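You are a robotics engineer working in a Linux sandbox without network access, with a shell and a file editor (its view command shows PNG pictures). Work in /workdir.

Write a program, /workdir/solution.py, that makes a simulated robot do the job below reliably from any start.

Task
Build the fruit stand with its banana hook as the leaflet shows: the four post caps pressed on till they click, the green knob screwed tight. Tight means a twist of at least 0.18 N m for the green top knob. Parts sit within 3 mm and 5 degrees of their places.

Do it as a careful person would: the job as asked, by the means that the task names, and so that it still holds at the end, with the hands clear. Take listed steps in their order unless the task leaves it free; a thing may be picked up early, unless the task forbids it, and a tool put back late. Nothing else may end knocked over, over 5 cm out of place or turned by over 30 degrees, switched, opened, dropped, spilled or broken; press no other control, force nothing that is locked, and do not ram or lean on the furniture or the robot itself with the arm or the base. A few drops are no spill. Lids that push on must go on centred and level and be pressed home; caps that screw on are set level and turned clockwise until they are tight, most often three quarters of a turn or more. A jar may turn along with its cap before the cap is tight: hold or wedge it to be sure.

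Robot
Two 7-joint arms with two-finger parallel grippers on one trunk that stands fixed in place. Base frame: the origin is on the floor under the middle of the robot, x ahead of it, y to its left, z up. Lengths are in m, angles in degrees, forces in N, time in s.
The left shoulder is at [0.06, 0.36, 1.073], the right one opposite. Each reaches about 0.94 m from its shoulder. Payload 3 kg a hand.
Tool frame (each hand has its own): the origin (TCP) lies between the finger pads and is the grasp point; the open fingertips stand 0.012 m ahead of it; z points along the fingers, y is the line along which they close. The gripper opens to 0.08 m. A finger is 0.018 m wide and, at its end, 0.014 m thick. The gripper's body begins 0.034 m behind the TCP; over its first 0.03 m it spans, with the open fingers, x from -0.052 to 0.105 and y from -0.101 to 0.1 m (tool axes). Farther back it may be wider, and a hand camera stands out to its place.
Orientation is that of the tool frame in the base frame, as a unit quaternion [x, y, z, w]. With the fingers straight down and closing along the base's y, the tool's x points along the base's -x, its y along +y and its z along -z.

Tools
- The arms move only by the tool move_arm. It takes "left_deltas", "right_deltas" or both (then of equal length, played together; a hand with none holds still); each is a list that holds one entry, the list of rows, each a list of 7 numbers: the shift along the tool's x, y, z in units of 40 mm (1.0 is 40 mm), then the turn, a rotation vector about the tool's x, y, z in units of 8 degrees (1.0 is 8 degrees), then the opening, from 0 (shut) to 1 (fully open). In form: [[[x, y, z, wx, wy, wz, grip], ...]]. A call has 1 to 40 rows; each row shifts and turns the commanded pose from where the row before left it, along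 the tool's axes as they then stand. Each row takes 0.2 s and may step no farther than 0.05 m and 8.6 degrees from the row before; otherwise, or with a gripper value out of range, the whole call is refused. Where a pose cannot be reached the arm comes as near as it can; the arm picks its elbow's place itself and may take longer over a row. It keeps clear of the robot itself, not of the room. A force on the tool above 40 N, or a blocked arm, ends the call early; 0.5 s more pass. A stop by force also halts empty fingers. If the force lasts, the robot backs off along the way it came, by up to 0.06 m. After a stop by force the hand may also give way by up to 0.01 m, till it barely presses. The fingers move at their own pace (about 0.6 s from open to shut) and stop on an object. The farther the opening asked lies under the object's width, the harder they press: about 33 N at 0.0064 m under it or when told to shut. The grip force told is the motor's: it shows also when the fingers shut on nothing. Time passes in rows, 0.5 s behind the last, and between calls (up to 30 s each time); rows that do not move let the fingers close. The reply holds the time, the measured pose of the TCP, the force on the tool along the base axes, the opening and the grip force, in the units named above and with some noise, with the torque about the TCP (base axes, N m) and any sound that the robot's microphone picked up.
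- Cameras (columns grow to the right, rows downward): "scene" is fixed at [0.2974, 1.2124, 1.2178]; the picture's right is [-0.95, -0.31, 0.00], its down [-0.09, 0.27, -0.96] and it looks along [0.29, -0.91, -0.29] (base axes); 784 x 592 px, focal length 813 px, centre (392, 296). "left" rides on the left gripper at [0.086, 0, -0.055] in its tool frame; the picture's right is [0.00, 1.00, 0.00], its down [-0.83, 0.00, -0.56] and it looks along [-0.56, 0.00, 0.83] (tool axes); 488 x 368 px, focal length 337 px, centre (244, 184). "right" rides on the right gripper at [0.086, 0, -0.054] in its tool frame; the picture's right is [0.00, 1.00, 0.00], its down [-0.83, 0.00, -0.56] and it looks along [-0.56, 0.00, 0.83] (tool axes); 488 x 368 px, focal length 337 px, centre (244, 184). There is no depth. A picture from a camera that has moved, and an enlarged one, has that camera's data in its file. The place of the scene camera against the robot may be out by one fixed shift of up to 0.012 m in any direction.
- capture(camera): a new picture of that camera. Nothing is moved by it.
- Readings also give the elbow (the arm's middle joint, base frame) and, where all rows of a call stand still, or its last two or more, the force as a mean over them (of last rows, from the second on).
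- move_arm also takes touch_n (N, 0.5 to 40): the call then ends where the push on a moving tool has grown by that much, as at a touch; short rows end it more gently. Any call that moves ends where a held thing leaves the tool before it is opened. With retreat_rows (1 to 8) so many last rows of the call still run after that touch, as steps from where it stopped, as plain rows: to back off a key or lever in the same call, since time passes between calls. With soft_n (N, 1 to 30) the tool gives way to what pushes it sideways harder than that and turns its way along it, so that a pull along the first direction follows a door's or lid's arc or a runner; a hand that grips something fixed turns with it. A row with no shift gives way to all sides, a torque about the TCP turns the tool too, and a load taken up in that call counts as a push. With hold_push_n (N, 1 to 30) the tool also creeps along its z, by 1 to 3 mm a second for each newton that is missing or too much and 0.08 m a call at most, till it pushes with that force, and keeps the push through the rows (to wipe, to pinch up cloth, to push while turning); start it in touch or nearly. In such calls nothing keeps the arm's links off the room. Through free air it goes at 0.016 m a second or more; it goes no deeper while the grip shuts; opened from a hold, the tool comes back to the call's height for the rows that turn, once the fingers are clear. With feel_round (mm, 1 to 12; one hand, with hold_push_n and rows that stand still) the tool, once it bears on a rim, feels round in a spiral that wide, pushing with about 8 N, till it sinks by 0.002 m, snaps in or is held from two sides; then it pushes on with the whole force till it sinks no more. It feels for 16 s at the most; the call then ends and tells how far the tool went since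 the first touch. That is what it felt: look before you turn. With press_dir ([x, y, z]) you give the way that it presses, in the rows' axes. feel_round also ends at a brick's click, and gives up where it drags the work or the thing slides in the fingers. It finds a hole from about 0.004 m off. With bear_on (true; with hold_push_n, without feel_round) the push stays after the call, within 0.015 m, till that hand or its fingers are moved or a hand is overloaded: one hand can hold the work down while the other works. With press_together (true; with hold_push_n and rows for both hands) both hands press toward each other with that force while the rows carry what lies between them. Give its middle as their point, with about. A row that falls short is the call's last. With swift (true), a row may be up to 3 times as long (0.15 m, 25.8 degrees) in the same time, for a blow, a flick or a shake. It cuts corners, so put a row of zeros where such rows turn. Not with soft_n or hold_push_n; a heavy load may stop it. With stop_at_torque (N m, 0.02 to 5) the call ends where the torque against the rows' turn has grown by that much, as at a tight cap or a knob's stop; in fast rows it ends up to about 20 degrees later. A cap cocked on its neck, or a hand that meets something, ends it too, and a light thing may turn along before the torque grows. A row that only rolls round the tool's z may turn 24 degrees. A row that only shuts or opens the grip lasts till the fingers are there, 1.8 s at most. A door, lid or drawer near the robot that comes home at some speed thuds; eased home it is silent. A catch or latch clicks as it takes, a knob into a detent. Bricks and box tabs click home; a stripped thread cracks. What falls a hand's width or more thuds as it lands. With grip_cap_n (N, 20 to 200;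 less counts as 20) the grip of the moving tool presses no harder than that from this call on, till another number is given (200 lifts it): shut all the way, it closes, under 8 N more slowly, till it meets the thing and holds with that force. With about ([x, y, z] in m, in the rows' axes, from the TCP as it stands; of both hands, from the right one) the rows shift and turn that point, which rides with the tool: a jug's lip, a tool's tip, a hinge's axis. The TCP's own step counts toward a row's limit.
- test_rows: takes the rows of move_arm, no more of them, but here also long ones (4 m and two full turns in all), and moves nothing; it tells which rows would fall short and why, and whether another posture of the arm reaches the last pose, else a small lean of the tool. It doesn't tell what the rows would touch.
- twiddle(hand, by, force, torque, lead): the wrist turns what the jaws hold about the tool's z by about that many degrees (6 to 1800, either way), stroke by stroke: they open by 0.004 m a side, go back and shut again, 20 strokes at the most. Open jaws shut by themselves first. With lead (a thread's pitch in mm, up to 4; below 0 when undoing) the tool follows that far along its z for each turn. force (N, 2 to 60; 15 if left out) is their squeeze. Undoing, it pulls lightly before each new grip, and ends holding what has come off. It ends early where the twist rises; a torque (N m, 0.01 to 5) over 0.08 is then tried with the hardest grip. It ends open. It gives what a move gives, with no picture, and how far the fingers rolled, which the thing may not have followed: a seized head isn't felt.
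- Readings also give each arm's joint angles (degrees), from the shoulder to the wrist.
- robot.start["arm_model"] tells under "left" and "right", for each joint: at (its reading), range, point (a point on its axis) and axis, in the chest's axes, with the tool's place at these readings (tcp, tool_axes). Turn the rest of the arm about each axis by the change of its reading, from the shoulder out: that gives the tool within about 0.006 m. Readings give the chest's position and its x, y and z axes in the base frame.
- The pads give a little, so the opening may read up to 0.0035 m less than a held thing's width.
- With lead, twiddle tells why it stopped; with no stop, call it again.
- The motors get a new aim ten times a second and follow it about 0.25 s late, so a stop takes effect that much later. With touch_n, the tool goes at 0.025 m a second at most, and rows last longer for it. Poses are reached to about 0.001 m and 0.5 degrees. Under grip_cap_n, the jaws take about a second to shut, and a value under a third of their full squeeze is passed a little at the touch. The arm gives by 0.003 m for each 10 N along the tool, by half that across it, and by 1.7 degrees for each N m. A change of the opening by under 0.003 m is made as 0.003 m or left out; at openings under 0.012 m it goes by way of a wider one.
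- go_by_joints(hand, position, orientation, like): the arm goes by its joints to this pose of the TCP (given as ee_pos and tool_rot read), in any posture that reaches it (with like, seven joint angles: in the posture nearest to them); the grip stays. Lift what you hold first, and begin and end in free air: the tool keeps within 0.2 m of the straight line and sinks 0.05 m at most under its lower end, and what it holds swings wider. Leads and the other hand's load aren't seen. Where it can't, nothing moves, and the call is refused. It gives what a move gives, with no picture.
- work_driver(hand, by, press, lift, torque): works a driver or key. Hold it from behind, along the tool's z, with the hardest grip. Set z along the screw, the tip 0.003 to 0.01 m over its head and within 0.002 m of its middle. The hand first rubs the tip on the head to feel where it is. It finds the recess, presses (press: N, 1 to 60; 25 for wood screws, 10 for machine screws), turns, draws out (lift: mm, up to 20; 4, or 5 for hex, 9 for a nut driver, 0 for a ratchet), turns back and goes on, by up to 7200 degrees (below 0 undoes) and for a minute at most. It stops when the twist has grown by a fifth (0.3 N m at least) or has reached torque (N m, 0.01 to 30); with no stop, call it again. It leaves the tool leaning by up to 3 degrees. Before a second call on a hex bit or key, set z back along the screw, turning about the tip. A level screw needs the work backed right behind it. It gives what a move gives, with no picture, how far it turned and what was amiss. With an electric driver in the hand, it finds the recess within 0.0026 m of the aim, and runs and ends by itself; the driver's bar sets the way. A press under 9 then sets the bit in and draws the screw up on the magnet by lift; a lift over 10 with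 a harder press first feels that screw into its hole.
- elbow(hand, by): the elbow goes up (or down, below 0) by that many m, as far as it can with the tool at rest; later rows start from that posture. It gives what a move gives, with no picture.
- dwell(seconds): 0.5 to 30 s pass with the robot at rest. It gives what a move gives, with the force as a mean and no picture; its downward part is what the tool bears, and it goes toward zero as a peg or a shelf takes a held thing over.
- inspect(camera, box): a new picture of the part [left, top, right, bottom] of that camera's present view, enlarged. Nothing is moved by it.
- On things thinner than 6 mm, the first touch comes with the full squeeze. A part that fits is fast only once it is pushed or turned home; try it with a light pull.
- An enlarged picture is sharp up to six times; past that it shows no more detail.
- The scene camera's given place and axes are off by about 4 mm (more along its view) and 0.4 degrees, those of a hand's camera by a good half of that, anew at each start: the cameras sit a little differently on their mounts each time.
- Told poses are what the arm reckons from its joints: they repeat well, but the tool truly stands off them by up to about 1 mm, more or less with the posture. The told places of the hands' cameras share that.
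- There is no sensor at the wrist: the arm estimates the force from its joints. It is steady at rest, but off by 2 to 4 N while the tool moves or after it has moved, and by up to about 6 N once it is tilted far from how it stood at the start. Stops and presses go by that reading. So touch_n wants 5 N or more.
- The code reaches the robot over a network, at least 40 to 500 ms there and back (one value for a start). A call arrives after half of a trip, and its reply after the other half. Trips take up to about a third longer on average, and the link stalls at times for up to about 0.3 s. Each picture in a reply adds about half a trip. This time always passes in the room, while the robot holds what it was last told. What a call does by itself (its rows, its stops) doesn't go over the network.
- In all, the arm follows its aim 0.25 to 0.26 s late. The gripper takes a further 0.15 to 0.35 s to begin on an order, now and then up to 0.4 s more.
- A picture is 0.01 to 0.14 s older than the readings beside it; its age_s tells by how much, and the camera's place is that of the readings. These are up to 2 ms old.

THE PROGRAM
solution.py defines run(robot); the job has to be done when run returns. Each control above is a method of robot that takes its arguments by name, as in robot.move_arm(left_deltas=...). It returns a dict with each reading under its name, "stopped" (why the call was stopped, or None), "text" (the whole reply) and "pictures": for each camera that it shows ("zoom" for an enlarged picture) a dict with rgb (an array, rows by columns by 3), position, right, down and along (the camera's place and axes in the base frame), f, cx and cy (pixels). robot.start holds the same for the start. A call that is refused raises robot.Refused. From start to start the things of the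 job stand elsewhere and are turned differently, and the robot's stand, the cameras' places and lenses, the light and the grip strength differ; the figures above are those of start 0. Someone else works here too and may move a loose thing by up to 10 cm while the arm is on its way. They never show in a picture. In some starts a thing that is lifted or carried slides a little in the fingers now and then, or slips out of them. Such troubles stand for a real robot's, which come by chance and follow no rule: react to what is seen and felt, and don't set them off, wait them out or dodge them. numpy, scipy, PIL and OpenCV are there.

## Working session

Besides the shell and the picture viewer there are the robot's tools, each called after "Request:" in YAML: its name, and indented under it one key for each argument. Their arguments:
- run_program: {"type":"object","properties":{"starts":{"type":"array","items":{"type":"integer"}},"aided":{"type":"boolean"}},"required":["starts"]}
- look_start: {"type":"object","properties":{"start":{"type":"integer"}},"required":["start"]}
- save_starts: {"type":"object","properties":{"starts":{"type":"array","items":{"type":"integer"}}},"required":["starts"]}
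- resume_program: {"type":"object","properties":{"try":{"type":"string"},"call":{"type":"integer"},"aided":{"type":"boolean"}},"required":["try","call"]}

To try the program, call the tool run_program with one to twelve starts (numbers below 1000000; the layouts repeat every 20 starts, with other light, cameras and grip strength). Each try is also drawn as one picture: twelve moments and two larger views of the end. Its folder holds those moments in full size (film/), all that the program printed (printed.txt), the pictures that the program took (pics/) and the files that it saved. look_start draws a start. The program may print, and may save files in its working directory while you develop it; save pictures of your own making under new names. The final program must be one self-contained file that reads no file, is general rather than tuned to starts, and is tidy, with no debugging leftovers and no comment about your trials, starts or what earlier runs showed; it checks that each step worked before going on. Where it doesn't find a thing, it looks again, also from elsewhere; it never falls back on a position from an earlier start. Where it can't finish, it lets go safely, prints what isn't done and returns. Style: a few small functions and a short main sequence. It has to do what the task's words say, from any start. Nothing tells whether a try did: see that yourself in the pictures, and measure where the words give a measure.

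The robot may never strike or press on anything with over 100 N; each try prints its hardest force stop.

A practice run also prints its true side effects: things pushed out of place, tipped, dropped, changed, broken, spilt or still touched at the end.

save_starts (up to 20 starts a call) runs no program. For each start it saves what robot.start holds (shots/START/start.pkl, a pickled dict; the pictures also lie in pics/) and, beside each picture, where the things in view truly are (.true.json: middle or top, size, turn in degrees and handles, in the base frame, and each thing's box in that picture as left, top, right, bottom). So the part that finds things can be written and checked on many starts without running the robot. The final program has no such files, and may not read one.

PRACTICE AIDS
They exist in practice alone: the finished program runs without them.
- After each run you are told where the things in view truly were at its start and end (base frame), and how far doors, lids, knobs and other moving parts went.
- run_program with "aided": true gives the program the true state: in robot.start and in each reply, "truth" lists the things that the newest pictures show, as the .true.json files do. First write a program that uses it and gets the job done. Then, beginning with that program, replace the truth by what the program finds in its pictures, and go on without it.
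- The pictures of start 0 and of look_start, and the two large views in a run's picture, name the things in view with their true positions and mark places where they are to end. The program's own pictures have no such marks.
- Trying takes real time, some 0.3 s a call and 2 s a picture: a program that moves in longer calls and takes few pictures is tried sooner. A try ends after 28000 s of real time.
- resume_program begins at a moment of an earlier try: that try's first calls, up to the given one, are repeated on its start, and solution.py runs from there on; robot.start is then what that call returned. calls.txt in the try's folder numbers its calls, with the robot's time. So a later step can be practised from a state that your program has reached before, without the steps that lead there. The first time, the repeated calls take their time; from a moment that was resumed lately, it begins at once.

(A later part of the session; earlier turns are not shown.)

View /workdir/pics/m.png

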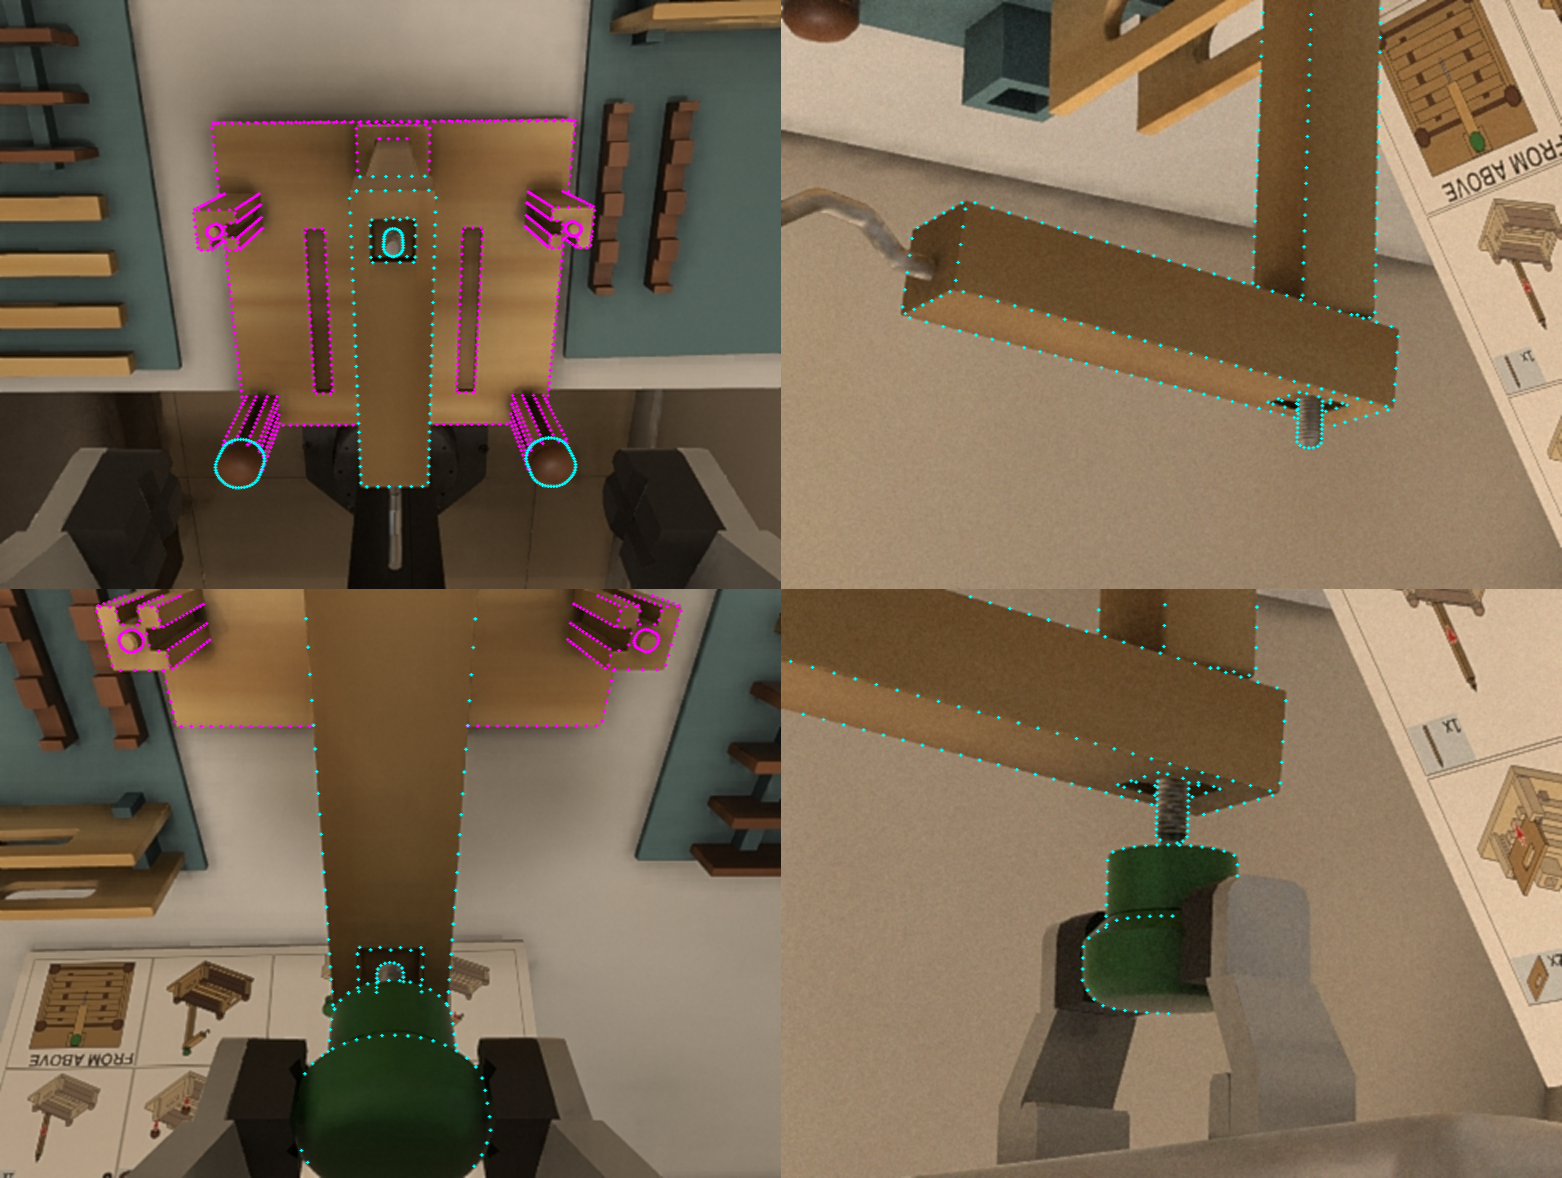

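```bash
cd /workdir; wc -l dev/*.py; cat dev/build.sh; cat dev/geo.py dev/shapes.py
```

```text
  114 dev/arm.py
  122 dev/cell.py
   57 dev/fake.py
  158 dev/geo.py
   89 dev/hooks.py
   32 dev/lib.py
   24 dev/m0.py
   39 dev/main.py
    9 dev/mont.py
    7 dev/ov.py
   73 dev/shapes.py
  286 dev/steps.py
    8 dev/t1.py
   12 dev/t2.py
   28 dev/t3.py
   13 dev/t4.py
   11 dev/t5.py
   19 dev/t6.py
   29 dev/tri.py
   96 dev/util.py
  212 dev/vis.py
 1438 total
# usage: build.sh [until step] [run-number from-step]
cd /workdir/dev; cat geo.py shapes.py vis.py arm.py cell.py steps.py ${MAIN:-main.py} hooks.py > ../solution.py
echo "_SKIP = [${SKIP}]" >> ../solution.py
echo "_UNTIL = ${1:-99}" >> ../solution.py
if [ -n "$2" ]; then echo "_FROM = ('$2', $3)" >> ../solution.py; python3 -c "
import pickle,glob;d=glob.glob('/workdir/runs/$2*')[0];print(d,'call',pickle.load(open(d+'/state.pkl','rb'))[1][$3]['call'])"; else echo "_FROM = None" >> ../solution.py; fi
cd ..; python3 -c "import solution"
import copy
import functools
import itertools
from dataclasses import dataclass

import cv2
import numpy as np
from scipy.spatial.transform import Rotation


# ---------------------------------------------------------------- geometry (mm, degrees)

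def pose(at=(0, 0, 0), yaw=0.0, turn=(0, 0, 0)):
    """A 4x4 pose: the rotation vector `turn`, then `yaw` about z, then the shift `at`."""
    T = np.eye(4)
    T[:3, :3] = (Rotation.from_rotvec([0, 0, yaw], degrees=True) * Rotation.from_rotvec(turn, degrees=True)).as_matrix()
    T[:3, 3] = at
    return T


inv = np.linalg.inv
norm = np.linalg.norm


def apply(T, points):
    return np.asarray(points, float) @ T[:3, :3].T + T[:3, 3]


def unit(v):
    return v / np.maximum(norm(v, axis=-1, keepdims=True), 1e-9)


def rotvec(T):
    return Rotation.from_matrix(T[:3, :3]).as_rotvec(degrees=True)


def yaw_of(T):
    return np.degrees(np.arctan2(T[1, 0] - T[0, 1], T[0, 0] + T[1, 1]))


def box(x, y, z):
    """A box from three ranges; a single number stands for a width around zero."""
    return np.array([sorted(r) if np.ndim(r) else (-r / 2, r / 2) for r in (x, y, z)], float).T


def carve(block, *holes):
    """The boxes that remain of a block when the holes are cut out of it."""
    blocks = [block]
    for hole in holes:
        kept = []
        for b in blocks:
            if np.any(b[0] >= hole[1]) or np.any(b[1] <= hole[0]):
                kept.append(b)
                continue
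            b = b.copy()
            for axis, side in itertools.product((2, 0, 1), (0, 1)):
                if b[0, axis] < hole[side, axis] < b[1, axis]:
                    kept.append(b.copy())
                    kept[-1][1 - side, axis] = b[side, axis] = hole[side, axis]
        blocks = kept
    return blocks


def gap(boxes, points):
    """Signed distance of each point from the nearest box."""
    d = np.maximum(boxes[:, 0] - points[:, None], points[:, None] - boxes[:, 1])
    return (norm(np.maximum(d, 0), axis=2) + np.minimum(d.max(2), 0)).min(1)


def hidden(boxes, eye, points):
    """Which points lie behind one of the boxes, seen from the eye."""
    ray = (eye - points)[:, None] + 1e-9
    a, b = (boxes[:, 0] - points[:, None]) / ray, (boxes[:, 1] - points[:, None]) / ray
    enter, leave = np.minimum(a, b).max(2), np.maximum(a, b).min(2)
    return ((leave > np.maximum(enter, 0)) & (leave < 1)).any(1)


class Shape:
    """A solid of boxes and convex turned bodies (x, y, [(radius, z), ...]), with its edges sampled."""

    def __init__(self, boxes=(), turned=(), bevel=0.0, step=4.0):
        self.bevel = bevel
        self.blocks = np.reshape(boxes, (-1, 2, 3))
        ring = np.exp(2j * np.pi * np.arange(48) / 48)
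        self.turned, cores = [], []
        for x, y, profile in turned:
            self.turned.append(np.array([(x + r * c.real, y + r * c.imag, z) for r, z in profile for c in ring]))
            for ((r0, z0), (r1, z1)), c in itertools.product(zip(profile, profile[1:]), ring[2:12:4]):
                if z1 - z0 > 2:
                    cores.append(box(2 * c.real * min(r0, r1), 2 * c.imag * min(r0, r1), (z0, z1)) + (x, y, 0))
        self.boxes = np.reshape([*self.blocks, *cores], (-1, 2, 3))
        self.edges = self.sample_edges(step) if len(self.blocks) else np.zeros((0, 4, 3))
        self.points = np.vstack([self.edges[:, 0], *(body[::4] for body in self.turned)])
        self.bounds = np.array([self.points.min(0), self.points.max(0)])
        self.corners = np.array(list(itertools.product(*self.bounds.T)))

    def sample_edges(self, step):
        """Per sample: point, tangent and the normals of the two faces that meet there."""
        found = {}
        for b, axis, i, j in itertools.product(self.blocks, range(3), (0, 1), (0, 1)):
            t, u, v = np.roll(np.eye(3), -axis, 0)
            length = b[1, axis] - b[0, axis]
            n = max(round(length / step), min(2, round(length / 2)))
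            along = b[0, axis] + (np.arange(n) + 0.5) * length / max(n, 1)
            points = along[:, None] * t + b[i] * u + b[j] * v
            quadrants = [(su * u, sv * v) for su in (-1, 1) for sv in (-1, 1)]
            solid = np.array([gap(self.blocks, points + 0.05 * (p + q)) < 0 for p, q in quadrants]).T
            for point, s in zip(points, solid):
                if s.sum() == 1:
                    p, q = quadrants[s.argmax()]
                    found[tuple((point / 1.5).round())] = point, t, -p, -q
        return np.array(list(found.values()))

    def outline(self, eye):
        """Edge points as seen from the eye, their tangents and the way out of the solid at each."""
        p, t, a, b = self.edges.transpose(1, 0, 2)
        ray = unit(eye - p)
        front_a, front_b = (a * ray).sum(1) > 0, (b * ray).sum(1) > 0
        rim = front_a != front_b
        side = unit(np.cross(t, ray))
        side *= np.sign((side * (a + b)).sum(1))[:, None]
        out = np.where(rim[:, None], side, unit(a + b))
        seen = (front_a | front_b) & (abs((t * ray).sum(1)) < 0.97)
        rows = [v[seen] for v in (p + self.bevel * (out - a - b), t, out)]
        for body in self.turned:
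            middle = body.mean(0)
            axes = np.linalg.svd((middle - eye)[None])[2]
            local = (body - eye) @ axes.T
            hull = body[cv2.convexHull((1e3 * local[:, 1:] / local[:, :1]).astype(np.float32), returnPoints=False)[:, 0]]
            chord = np.roll(hull, -1, 0) - hull
            flat = norm(chord @ axes[1:].T, axis=1)
            run = np.concatenate([[0], np.cumsum(flat)])
            at = np.linspace(0, run[-1], max(30, int(run[-1] / 2)), endpoint=False)
            k = np.searchsorted(run, at, "right") - 1
            q = hull[k] + chord[k] * ((at - run[k]) / flat[k])[:, None]
            side = unit(np.cross(chord[k], eye - q))
            side *= np.sign((side * (q - middle)).sum(1))[:, None]
            rows = [np.concatenate(v) for v in zip(rows, (q, unit(chord[k]), side))]
        return rows


class Thing:
    """A shape at a pose; `kind` is set for the parts of the kit."""

    def __init__(self, shape, T, kind=None):
        self.shape, self.T, self.kind = shape, T, kind


def clearance(solid, things, enough=30.0):
    """The least distance between a solid and the things, counted up to `enough`."""
    least = enough
    for thing in things:
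        for a, b in ((solid, thing), (thing, solid)):
            points = apply(inv(a.T) @ b.T, b.shape.points)
            near = points[np.all((points > a.shape.bounds[0] - least) & (points < a.shape.bounds[1] + least), 1)]
            if len(near):
                least = min(least, gap(a.shape.boxes, near).min())
    return least


# ---------------------------------------------------------------- the kit
# Each part's frame lies under its middle, with x along its length. The base's lies under the crate's middle.

TABLE, MAT, PLATE, POST_TOP = 740.0, 748.0, 20.0, 89.0
POSTS = [(85.3 * sx, 112.4 * sy) for sx in (1, -1) for sy in (1, -1)]
SOCKET_X, SOCKET_TOP = 127.0, 55.7
GROOVE_Y = (60.3, -60.3)
NOTCH_X = (54.0, 18.0, -18.0, -54.0)


def base_shape():
    boxes = carve(box((-102, 148), 260.3, (0, PLATE)), *(box(142, 15.4, (14, 30)) + (0, y, 0) for y in GROOVE_Y))
    boxes += carve(box(40.5, 48, (PLATE, SOCKET_TOP)) + (SOCKET_X, 0, 0), box(23, 23, (0, 99)) + (SOCKET_X, 0, 0))
    for x, y in POSTS:
        slots = box(9.4, -np.sign(y) * np.array([6, 20]), (0, 99)), box(-np.sign(x) * np.array([6, 20]), 9.4, (0, 99))
        boxes += [b + (x, y, 0) for b in carve(box(26, 26, (PLATE, POST_TOP)), *slots)]
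    return Shape(boxes, [(x, y, [(4, POST_TOP), (4, 95), (3, 97)]) for x, y in POSTS], step=6.0)


@functools.cache
def hand_shape(opening):
    """The gripper in its tool frame: fingers, palm, camera and wrist."""
    fingers = [box(20, side * (opening / 2 + np.array(y)), z) for side in (1, -1)
               for y, z in (((0, 14), (-11, 12)), ((7, 21), (-20, -11)), ((13, 27), (-34, -20)))]
    body = [box(42, 202, (-60, -34)), box(62, 204, (-110, -60)), box((-52, -30), 34, (-98, -56)),
            box((30, 80), 12, (-100, -60)), box((72, 105), 28, (-75, -38)), box(92, (-100, 92), (-150, -110)),
            box(100, 100, (-260, -150))]
    return Shape(fingers + body, step=9.0)


@dataclass(frozen=True, eq=False)
class Kind:
    """One kind of part: how it looks, how it is held and how it goes in."""
    name: str
    count: int
    shape: Shape
    colour: str
    footprint: np.ndarray    # a box that the part fills
    turns: tuple = (0, 180)  # turns about z that leave it the same
    width: float = 0         # between the fingers
    grip_z: float = 0        # height of the TCP over its foot
    grip_x: tuple = (0,)     # places along it for the TCP, best first
    depth: float = 0         # how far it travels in its guide
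    leans: tuple = (0, 8, -8, 15, -15)
    play: tuple = (0,) * 6   # how far it can shift and turn there


QUARTERS = (0, 90, 180, 270)
ROUND = tuple(range(0, 360, 30))
BASE = Kind("base", 1, base_shape(), "light", box((-102, 148), 260, (15, 20)), (0,))
BEARER = Kind("bearer", 2, Shape(carve(box(140, 14, (0, 21)), *(box(19.5, 20, (14, 30)) + (x, 0, 0) for x in NOTCH_X))),
              "dark", box(140, 14, (0, 14)), width=14, grip_z=20.5, grip_x=(0, 36, -36), depth=6,
              play=(0.5, 0.3, 0, 0, 0, 0.2))
SLAT = Kind("slat", 4, Shape([box(208, 18, (0, 14))], bevel=1.0),
            "light", box(208, 18, (0, 14)), width=18, grip_z=16, grip_x=(0, 15, -15, 30, -30), depth=7)
END_BOARD = Kind("end board", 2, Shape([box(155, 8, (0, 68))], bevel=1.0),
                 "light", box(155, 8, (26, 68)), width=8, grip_z=62, grip_x=(0, 15, -15, 30, -30), depth=69)
LONG_BOARD = Kind("long board", 4, Shape([box(209, 8, (0, 34))], bevel=1.0),
                  "dark", box(209, 8, (12, 34)), width=8, grip_z=35, grip_x=(0, 15, -15, 37, -37), depth=69)
CAP = Kind("cap", 4, Shape(turned=[(0, 0, [(16, 0), (16, 13.1), (12, 18.2), (7, 20.3), (0, 21)])]),
           "dark", box(28, 28, (0, 13)), ROUND, width=32, grip_z=14.5, depth=8)
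MAST = Kind("mast", 1, Shape([box(22, 22, (0, 220)), box(13, 13, (220, 239.5))],
                             [(0, 0, [(2.9, 239.5), (2.9, 250), (2, 251)])], bevel=1.0),
            "light", box(22, 22, (45, 130)), QUARTERS, width=13, grip_z=234, depth=SOCKET_TOP - PLATE)
HOOK_ARM = Kind("hook arm", 1, Shape(carve(box((-16, 100), 26, (0, 20)), box(14, 14, (-1, 30)))),
                "light", box((-16, 100), 26, (0, 20)), (0,), width=26, grip_z=17, grip_x=(35, 50), depth=19.5,
                play=(0.3, 0.3, 0.3, 0.5, 1.5, 1.5))
KNOB = Kind("knob", 1, Shape(turned=[(0, 0, [(12, 0), (12, 13)]),
                                     (0, 0, [(12, 13), (16, 16.3), (16, 22.8), (14.6, 25.4), (13.3, 26.7), (0, 27)])]),
            "green", box(28, 28, (16, 24)), ROUND, width=32, grip_z=20, depth=11, leans=(0,))
PARTS = (KNOB, CAP, MAST, HOOK_ARM, BEARER, SLAT, END_BOARD, LONG_BOARD)
```

```bash
cd /workdir; cat dev/vis.py dev/arm.py
```

```text
# ---------------------------------------------------------------- seeing

def camera_pose(picture):
    T = pose(1000 * np.asarray(picture["position"]))
    T[:3, :3] = Rotation.from_matrix(np.transpose([picture[k] for k in ("right", "down", "along")])).as_matrix()
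    return T


def chroma(rgb):
    log = np.log(cv2.GaussianBlur(np.asarray(rgb, np.float32), (0, 0), 1.0) + 4)
    return log[..., :2] - log[..., 1:], log.mean(2)


def white_of(picture):
    """The tint of the table top, which serves as white."""
    tint, light = chroma(picture["rgb"])
    pale = tint[..., 1] < 0.3
    return np.median(tint[pale & (light >= np.percentile(light[pale], 85))], 0)


class View:
    """A picture with its camera's pose; `blockers` are the robot's hands as they stood."""

    def __init__(self, picture, T, white, blockers):
        self.image = cv2.GaussianBlur(np.asarray(picture["rgb"], np.float32), (0, 0), 0.7)
        self.f, self.centre = picture["f"], np.array([picture["cx"], picture["cy"]]) - 0.5
        self.T, self.white, self.blockers = T, white, blockers

    @property
    def eye(self):
        return self.T[:3, 3]

    def colours(self):
        red, yellow = np.moveaxis(chroma(self.image)[0] - self.white, 2, 0)
        wood = (red > 0.05) & (red + yellow > 0.3)
        return {"light": wood & (yellow > 1.45 * red), "dark": wood & (yellow <= 1.45 * red),
                "green": (red < -0.2) & (yellow > 0.2), "mat": (red < -0.1) & (yellow < 0.15)}

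    def project(self, points):
        local = apply(inv(self.T), points)
        return self.centre + self.f * local[..., :2] / np.maximum(local[..., 2:], 1)

    def shows(self, points, things=()):
        """Which points lie in the picture with neither a hand nor one of the things before them."""
        uv = self.project(points)
        shown = np.all((uv > 3) & (uv < np.array(self.image.shape[1::-1]) - 4), 1)
        for thing in (*things, *self.blockers):
            back = inv(thing.T)
            eye, local = apply(back, self.eye), apply(back, points)
            test = np.flatnonzero(shown)
            if gap(thing.shape.bounds[None], eye[None])[0] > 0:
                test = test[hidden(thing.shape.bounds[None], eye, local[test])]
            shown[test] = ~hidden(thing.shape.boxes, eye, local[test])
        return shown

    def edges(self, thing, others):
        """Points and tangents of the thing's edges that show in this view."""
        p, t, out = thing.shape.outline(apply(inv(thing.T), self.eye))
        p, t, out = apply(thing.T, p), t @ thing.T[:3, :3].T, out @ thing.T[:3, :3].T
        shown = self.shows(p + (0.2 + thing.shape.bevel / 2) * out + 1.5 * unit(self.eye - p), {thing, *others})
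        return p[shown], t[shown]

    def measure(self, p, t, reach):
        """For each model edge: its normal, the offsets and strengths of picture edges near it, and mm a pixel."""
        uv = self.project(p)
        along = unit(self.project(p + 0.1 * t) - uv)
        across = along[:, ::-1] * (1, -1)
        normal = unit(np.cross(t, self.eye - p))
        rate = ((self.project(p + 0.1 * normal) - uv) * across).sum(1) / 0.1
        span = int(np.clip(reach * np.median(abs(rate)), 3, 50)) + 2
        steps = np.arange(-span, span + 1)
        profile = 0
        for k in (-3, -1.5, 0, 1.5, 3):
            grid = (uv[:, None] + k * along[:, None] + steps[:, None] * across[:, None]).astype(np.float32)
            profile = profile + cv2.remap(self.image, grid, None, cv2.INTER_CUBIC, borderMode=cv2.BORDER_REPLICATE) / 5
        change = (profile[:, 2:] - profile[:, :-2]) / 2
        grey = change.mean(2, keepdims=True)
        slope = np.sqrt(grey[..., 0] ** 2 + 4 * ((change - grey) ** 2).mean(2))
        before, here, after = slope[:, :-2], slope[:, 1:-1], slope[:, 2:]
        peak = (here > before) & (here >= after)
        offset = steps[2:-2] + peak * 0.5 * (after - before) / np.maximum(2 * here - before - after, 1e-6)
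        strength = peak * here ** 2 / (here ** 2 + (0.025 * (25 + profile[:, 2:-2].mean(2))) ** 2)
        best = np.argsort(-strength, 1)[:, :5]
        offset, strength = np.take_along_axis(offset, best, 1), np.take_along_axis(strength, best, 1)
        return normal, offset / rate[:, None], strength, 1 / abs(rate)


def freedom(members, shift, turn, frame=None):
    """An unknown rigid motion of some things or views, with its spread along and about the axes of a frame.

    Without a frame, each member moves in its own."""
    sigma = np.maximum(np.hstack([np.broadcast_to(shift, 3), np.broadcast_to(turn, 3)]), 1e-3)
    return {m: m.T if frame is None else frame for m in members}, sigma


def fit(views, things, freedoms, others=(), reach=4.0):
    """Move things and views within their freedoms till the things' edges lie on those in the pictures.

    Returns for each thing the share of its edges that match, in the direction of edges that matches least."""
    home = {m: m.T for frames, _ in freedoms for m in frames}
    sigma = np.hstack([s for _, s in freedoms])
    x = np.zeros(len(sigma))
    for widths in (reach * np.array([0.6, 0.45, 0.3, 0.2]), reach * np.array([0.15, 0.1, 0, 0])):
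        rows = []
        for view, (index, thing) in itertools.product(views, enumerate(things)):
            p, t = view.edges(thing, [*things, *others])
            if not len(p):
                continue
            normal, offset, strength, pixel = view.measure(p, t, max(2.5 * widths[0], 1.5))
            J = np.zeros((len(p), len(freedoms), 6))
            for k, (frames, _) in enumerate(freedoms):
                for member, sign in ((thing, 1), (view, -1)):
                    if member in frames:
                        n = normal @ frames[member][:3, :3]
                        J[:, k] += sign * np.hstack([n, np.radians(np.cross(apply(inv(frames[member]), p), n))])
            J = J.reshape(len(p), -1)
            group = 3 * index + abs(t @ thing.T[:3, :3]).argmax(1) * (len(thing.shape.blocks) > 0)
            rows.append((J, offset + (J @ x)[:, None], strength, pixel, group))
        if not rows:
            return dict.fromkeys(things, 0.0)
        J, offset, strength, pixel, group = map(np.concatenate, zip(*rows))
        for width in np.repeat(widths, 3):
            tolerance = np.hypot(width, 0.15 + 0.5 * pixel)
            miss = offset - (J @ x)[:, None]
            weight = strength * np.exp(-0.5 * (miss / tolerance[:, None]) ** 2)
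            total = weight.sum(1)
            trust = 0.25 / (total + 0.15) / tolerance ** 2
            H = (J.T * trust * total) @ J + np.diag(sigma ** -2)
            x = x + np.linalg.solve(H, J.T @ (trust * (weight * miss).sum(1)) - x / sigma ** 2)
        for member, T in home.items():
            for (frames, _), step in zip(freedoms, x.reshape(-1, 6)):
                if member in frames:
                    T = frames[member] @ pose(step[:3], turn=step[3:]) @ inv(frames[member]) @ T
            member.T = T
    seen = np.bincount(group, minlength=3 * len(things)).reshape(-1, 3)
    matched = np.bincount(group, weight.max(1) > 0.2, 3 * len(things)).reshape(-1, 3)
    overall = matched.sum(1) / (seen.sum(1) + 3)
    return dict(zip(things, ((matched + 3 * overall[:, None]) / (seen + 3)).min(1)))


CELL = 2.0
GRID = np.stack(np.meshgrid(np.arange(500, 980, CELL), np.arange(-560, 560, CELL)), -1)


def occupancy(views, colour, heights, known):
    """A map of the bench: how surely the views show that colour at all these heights."""
    votes, count = 0, 0
    for view in views:
        filled, open_to_view = True, True
        for z in heights:
            points = np.dstack([GRID, np.full(GRID.shape[:2], z)])
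            uv = view.project(points).astype(np.float32)
            filled = filled & (cv2.remap(view.colours[colour].astype(np.uint8), uv, None, cv2.INTER_NEAREST) > 0)
            coarse = points[2::4, 2::4]
            shown = view.shows(coarse.reshape(-1, 3), known).reshape(coarse.shape[:2])
            open_to_view = open_to_view & shown.repeat(4, 0).repeat(4, 1)
        votes, count = votes + (filled & open_to_view), count + open_to_view
    return (votes / (count + 0.2)).astype(np.float32) ** 2


def proposals(views, kind, floor, known):
    """Poses at which a patch of the kind's colour has the size of its footprint, best first."""
    low, high = kind.footprint
    chart = occupancy(views, kind.colour, floor + np.linspace(low[2] + 1, high[2] - 1, 3), known)
    length, width = np.round((high - low)[:2] / CELL).astype(int) - 1 | 1
    size, middle = int(np.hypot(*chart.shape)), (np.array(chart.shape[::-1]) - 1) / 2
    best, best_yaw = np.zeros_like(chart), np.zeros_like(chart)
    for yaw in range(0, 180 if kind.turns != ROUND else 1, 3):
        A = cv2.getRotationMatrix2D(tuple(middle), yaw, 1) + np.array([[0, 0, size / 2 - middle[0]], [0, 0, size / 2 - middle[1]]])
        turned = cv2.warpAffine(chart, A, (size, size))
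        sides, ends = cv2.blur(turned, (length, 3)), cv2.blur(turned, (3, width))
        around = [np.roll(band, way * (extent // 2 + 4), axis)
                  for band, extent, axis in ((sides, width, 0), (ends, length, 1)) for way in (1, -1)]
        score = cv2.blur(turned, (length, width)) - 0.5 * np.max(around, 0) - 0.5 * np.mean(around, 0)
        score = cv2.warpAffine(score, A, chart.shape[::-1], flags=cv2.WARP_INVERSE_MAP | cv2.INTER_LINEAR)
        best_yaw[score > best] = yaw
        best = np.maximum(best, score)
    while best.max() > 0.1:
        cell = np.unravel_index(best.argmax(), best.shape)
        T = pose((*GRID[cell], floor), best_yaw[cell])
        local = (GRID - GRID[cell]) @ T[:2, :2]
        best[np.all(abs(local) < (high - low)[:2] / 2 + 8, 2)] = 0
        yield T @ pose(-kind.footprint.mean(0) * (1, 1, 0))


def best_fit(views, kind, guesses, known, spread=1.5, rise=0.0):
    """The thing that fits the views best from one of the guessed poses, and how well it fits."""
    tries = []
    for T in guesses:
        thing, copies = Thing(kind.shape, T, kind), [copy.copy(view) for view in views]
        for reach in (6, 3):
            own = freedom([thing], (6, 6, rise), (0, 0, 0 if kind.turns == ROUND else 6))
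            share = fit(copies, [thing], [own, *(freedom([v], spread, 0.15) for v in copies)], known, reach)[thing]
        tries.append((thing, share))
    return max(tries, key=lambda pair: pair[1])


def find(views, kind, count, known):
    """Up to `count` things of this kind in the views, clear of the known things."""
    found, middle = [], pose(kind.footprint.mean(0))
    for T in itertools.islice(proposals(views, kind, TABLE if kind is BASE else MAT, known), count + 3):
        turns = {BASE: QUARTERS, HOOK_ARM: (0, 180), MAST: (0, 30, 60)}.get(kind, (0,))
        thing, share = best_fit(views, kind, [T @ middle @ pose(yaw=turn) @ inv(middle) for turn in turns], known + found,
                                rise=0 if kind is BASE else 2)
        if share > 0.5 and clearance(thing, known + found) > -2:
            found.append(thing)
        if len(found) == count:
            break
    return found


# ---------------------------------------------------------------- the arms

DOWN = pose(turn=(0, 180, 0))
REACH = 714.0


class Setback(Exception):
    """A step did not work, and may be tried again."""


def up(height):
    return pose((0, 0, height))


def lean(angle):
    return pose(turn=(0, angle, 0))


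class Arm:
    def __init__(self, robot, side):
        self.robot, self.side, self.sign = robot, side, 1 if side == "left" else -1
        self.opening, self.held, self.in_hand = 80.0, None, None
        self.read(robot.start)
        self.aim = self.T
        self.picture = robot.start["pictures"][side]
        self.mount = inv(self.T) @ camera_pose(self.picture)
        self.white = white_of(self.picture)

    def read(self, reply):
        self.reply = reply
        self.T = pose(1000 * np.asarray(reply[self.side + "_ee_pos"]))
        self.T[:3, :3] = Rotation.from_quat(reply[self.side + "_tool_rot"]).as_matrix()
        self.width = 1000 * reply[self.side + "_grip_width"]
        if self.held:
            self.held.T = self.T @ self.in_hand

    def hand(self, T=None, opening=None):
        return Thing(hand_shape(round(self.width if opening is None else opening)), self.T if T is None else T)

    def heading(self, T):
        """The tool's yaw, counted within the turn that this wrist can make."""
        return (yaw_of(T @ DOWN) + 70 * self.sign + 180) % 360 - 180 - 70 * self.sign

    def reaches(self, T):
        arm = apply(T, (0, 0, -207)) - (60, 360 * self.sign, 1073)
        along = arm @ T[:3, 2]
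        wrist = np.hypot(norm(arm - along * T[:3, 2]) - 88, along)
        return 290 < wrist < REACH and abs(self.heading(T) + 70 * self.sign) < 135

    def within_reach(self, T):
        """This pose, leaned toward the shoulder as far as the reach asks."""
        axis = unit(np.cross((0, 0, -1), T[:3, 3] - (60, 360 * self.sign, 1073)))
        leaned = (pose(T[:3, 3], turn=angle * axis) @ pose(-T[:3, 3]) @ T for angle in range(31))
        return next(filter(self.reaches, leaned), T)

    def blend(self, A, B, shift, turn):
        """The pose with these shares of the shift and of the turn from A to B."""
        yaws = self.heading(A), self.heading(B)
        a, b = (rotvec(pose(yaw=-yaw) @ T @ DOWN) for yaw, T in zip(yaws, (A, B)))
        return pose(A[:3, 3] + shift * (B - A)[:3, 3], yaws[0] + turn * (yaws[1] - yaws[0]), a + turn * (b - a)) @ DOWN

    def path(self, *corners, step=35.0):
        """Poses a row apart on the straight lines between these corners."""
        poses = []
        for A, B in zip(corners, corners[1:]):
            angle = abs(self.heading(B) - self.heading(A)) + np.degrees(norm(B[:3, 2] - A[:3, 2]))
            n = int(np.ceil(max(norm((B - A)[:3, 3]) / step, angle / 8) - 1e-3))
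            poses += [self.blend(A, B, k / n, k / n) for k in range(1, n + 1)]
        return poses

    def rows(self, poses):
        steps = [inv(A) @ B for A, B in zip([self.aim, *poses], poses)]
        return [[*map(float, D[:3, 3] / 40), *map(float, rotvec(D) / 8), float(self.opening / 80)] for D in steps]

    def arrive(self, reply, aim):
        """Take in a reply, and keep track of the commanded pose, from which the next rows count."""
        self.read(reply)
        lag = inv(aim) @ self.T
        share = 1 if reply["stopped"] or norm(lag[:3, 3]) > 3.5 or norm(rotvec(lag)) > 1.2 else 0.2
        dbg('   lag', lag[:3, 3], rotvec(lag)) if norm(lag[:3, 3]) > 1.2 or norm(rotvec(lag)) > 0.6 else 0
        self.aim = aim @ pose(share * lag[:3, 3], turn=share * rotvec(lag))
        return reply["stopped"]

    def follow(self, poses, **options):
        """Run through the poses; returns why the arm stopped early, or None."""
        for first in range(0, len(poses), 40):
            some = poses[first:first + 40]
            if self.arrive(self.robot.move_arm(**{self.side + "_deltas": [self.rows(some)]}, **options), some[-1]):
                break
        return self.reply["stopped"]

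    def go(self, *goals, step=35.0, **options):
        return self.follow(self.path(self.aim, *goals, step=step) + [goals[-1]], **options)

    def grip(self, opening):
        self.opening = min(opening, 80.0)
        self.follow([self.aim])

    def aimed(self, eye, target):
        """The tool's pose that puts its camera at the eye, looking at the target."""
        along = unit(np.subtract(target, eye))
        right = unit(np.cross((0, 0, 1), along))
        camera = pose(eye)
        camera[:3, :3] = np.transpose([right, np.cross(along, right), along])
        return camera @ inv(self.mount)


def move_both(arms, paths, **options):
    reply = arms[0].robot.move_arm(**{arm.side + "_deltas": [arm.rows(path)] for arm, path in zip(arms, paths)}, **options)
    for arm, path in zip(arms, paths):
        arm.arrive(reply, path[-1])
    return reply["stopped"]
```

```bash
cd /workdir; cat dev/cell.py
```

```text
# ---------------------------------------------------------------- the bench

class Bench:
    """The robot and all that it knows: the stand as far as it is built, and the loose parts."""

    def __init__(self, robot):
        self.robot = robot
        self.arms = Arm(robot, "left"), Arm(robot, "right")
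        self.stand, self.loose = [], []

    @property
    def base(self):
        return self.stand[0]

    def other(self, arm):
        return self.arms[arm is self.arms[0]]

    def built(self, kind):
        return [thing for thing in self.stand if thing.kind is kind]

    def missing(self, kind):
        return kind.count - sum(thing.kind is kind for thing in self.stand + self.loose)

    def obstacles(self, *excepted):
        return [thing for thing in self.stand + self.loose if thing not in excepted]

    def look(self, arm, points=None):
        """A view from this arm's camera, enlarged round the points if there are any."""
        hands = [a.hand() for a in self.arms]
        view = View(arm.picture, arm.T @ arm.mount, arm.white, hands)
        size = np.array(view.image.shape[1::-1])
        uv = np.clip(view.project(points), 0, size) if points is not None else np.array([0 * size, size])
        half = size * np.clip(np.max(np.ptp(uv, axis=0) / size), 0.2, 1) / 2
        middle = np.clip((uv.min(0) + uv.max(0)) / 2, half, size - half)
        if half[0] > 0.45 * size[0]:
            picture = self.robot.capture(camera=arm.side)["pictures"][arm.side]
        else:
            corners = [int(v) for v in (*(middle - half), *(middle + half))]
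            picture = self.robot.inspect(camera=arm.side, box=corners)["pictures"]["zoom"]
        return View(picture, view.T, arm.white, hands)

    def route(self, arm, goal):
        """Poses that lead up and across to a place over the goal, clear of all that is known."""
        things = self.obstacles(arm.held) + [self.other(arm).hand()]

        def room(T):
            solids = [arm.hand(T)] + ([Thing(arm.held.shape, T @ arm.in_hand)] if arm.held else [])
            return min(clearance(solid, things) for solid in solids)

        options = []
        for rise, (first, last) in itertools.product((0, 25, 50, 80, 120, 170), ((0, 1), (0.5, 1), (0, 0.5))):
            height = max(arm.T[2, 3], goal[2, 3]) + rise
            A, B = (up(height - T[2, 3]) @ T for T in (arm.T, goal))
            way = [*map(arm.within_reach, [A, *arm.path(A, arm.blend(A, B, first, 0), arm.blend(A, B, last, 1), B)])]
            options.append((min(map(room, way)), way))
            if options[-1][0] >= 22:
                break
        dbg('route', arm.side, goal[:3, 3], round(arm.heading(goal)), 'room', max(o[0] for o in options), len(options))
        way = max(options, key=lambda option: option[0])[1]
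        return arm.path(arm.aim, way[0]) + way[:1] + arm.path(*way)

    def travel(self, arm, goal):
        stopped = arm.follow(self.route(arm, goal)) or arm.go(goal)
        if stopped:
            raise Setback(f"the {arm.side} arm stopped on its way: {stopped}")

    def stand_by(self, arm, target=(650, 0, 800)):
        """Bring this arm aside, with its camera on the work."""
        goal = arm.aimed((460, 400 * arm.sign, 1110), target)
        if norm((goal - arm.T)[:3, 3]) > 10 or norm(rotvec(inv(goal) @ arm.T)) > 4:
            self.travel(arm, goal)

    def tour(self, shift=0):
        """Views of the whole bench, three from each hand."""
        views = {}
        for arm in self.arms:
            self.stand_by(self.other(arm))
            views[arm] = []
            for eye, target in (((490, 300), (740, 300)), ((780, 490), (780, 240)), ((550, 170), (720, 0))):
                eye, target = (np.multiply(point, (1, arm.sign)) - (shift, 0) for point in (eye, target))
                self.travel(arm, arm.within_reach(arm.aimed((*eye, 1120 + shift), (*target, MAT))))
                views[arm].append(self.look(arm))
        self.stand_by(self.arms[1])
        return views

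    def calibrate(self, views):
        """Correct the cameras' mounts, so that all views agree on where things are."""
        things = self.stand + self.loose
        before = {arm: own[0].T for arm, own in views.items()}
        for reach in (4, 2):
            freedoms = [freedom(own, 3, 0.3) for own in views.values()]
            freedoms += [freedom([thing], (3, 3, 0 if thing.kind is BASE else 1), (0, 0, 2)) for thing in things]
            fit(sum(views.values(), []), things, freedoms, reach=reach)
        for arm, own in views.items():
            arm.mount = arm.mount @ inv(before[arm]) @ own[0].T

    def survey(self):
        """Find the base and all parts that are not built in yet."""
        for shift in (0, 30):
            views = self.tour(shift)
            every = sum(views.values(), [])
            bases = find(every, BASE, 1, [])
            if not bases:
                continue
            self.move_stand(bases[0].T) if self.stand else self.stand.append(bases[0])
            self.loose = []
            for _ in range(2):
                for kind in filter(self.missing, PARTS):
                    self.loose += find(every, kind, self.missing(kind), self.obstacles())
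                self.calibrate(views)
                dbg('survey', self.base.T[:3, 3], 'missing', [k.name for k in PARTS if self.missing(k)])
                if not any(map(self.missing, PARTS)):
                    return
        if not self.stand:
            raise Setback("the base is not to be seen")

    def move_stand(self, T):
        motion = T @ inv(self.base.T)
        for thing in self.stand:
            thing.T = motion @ thing.T
```

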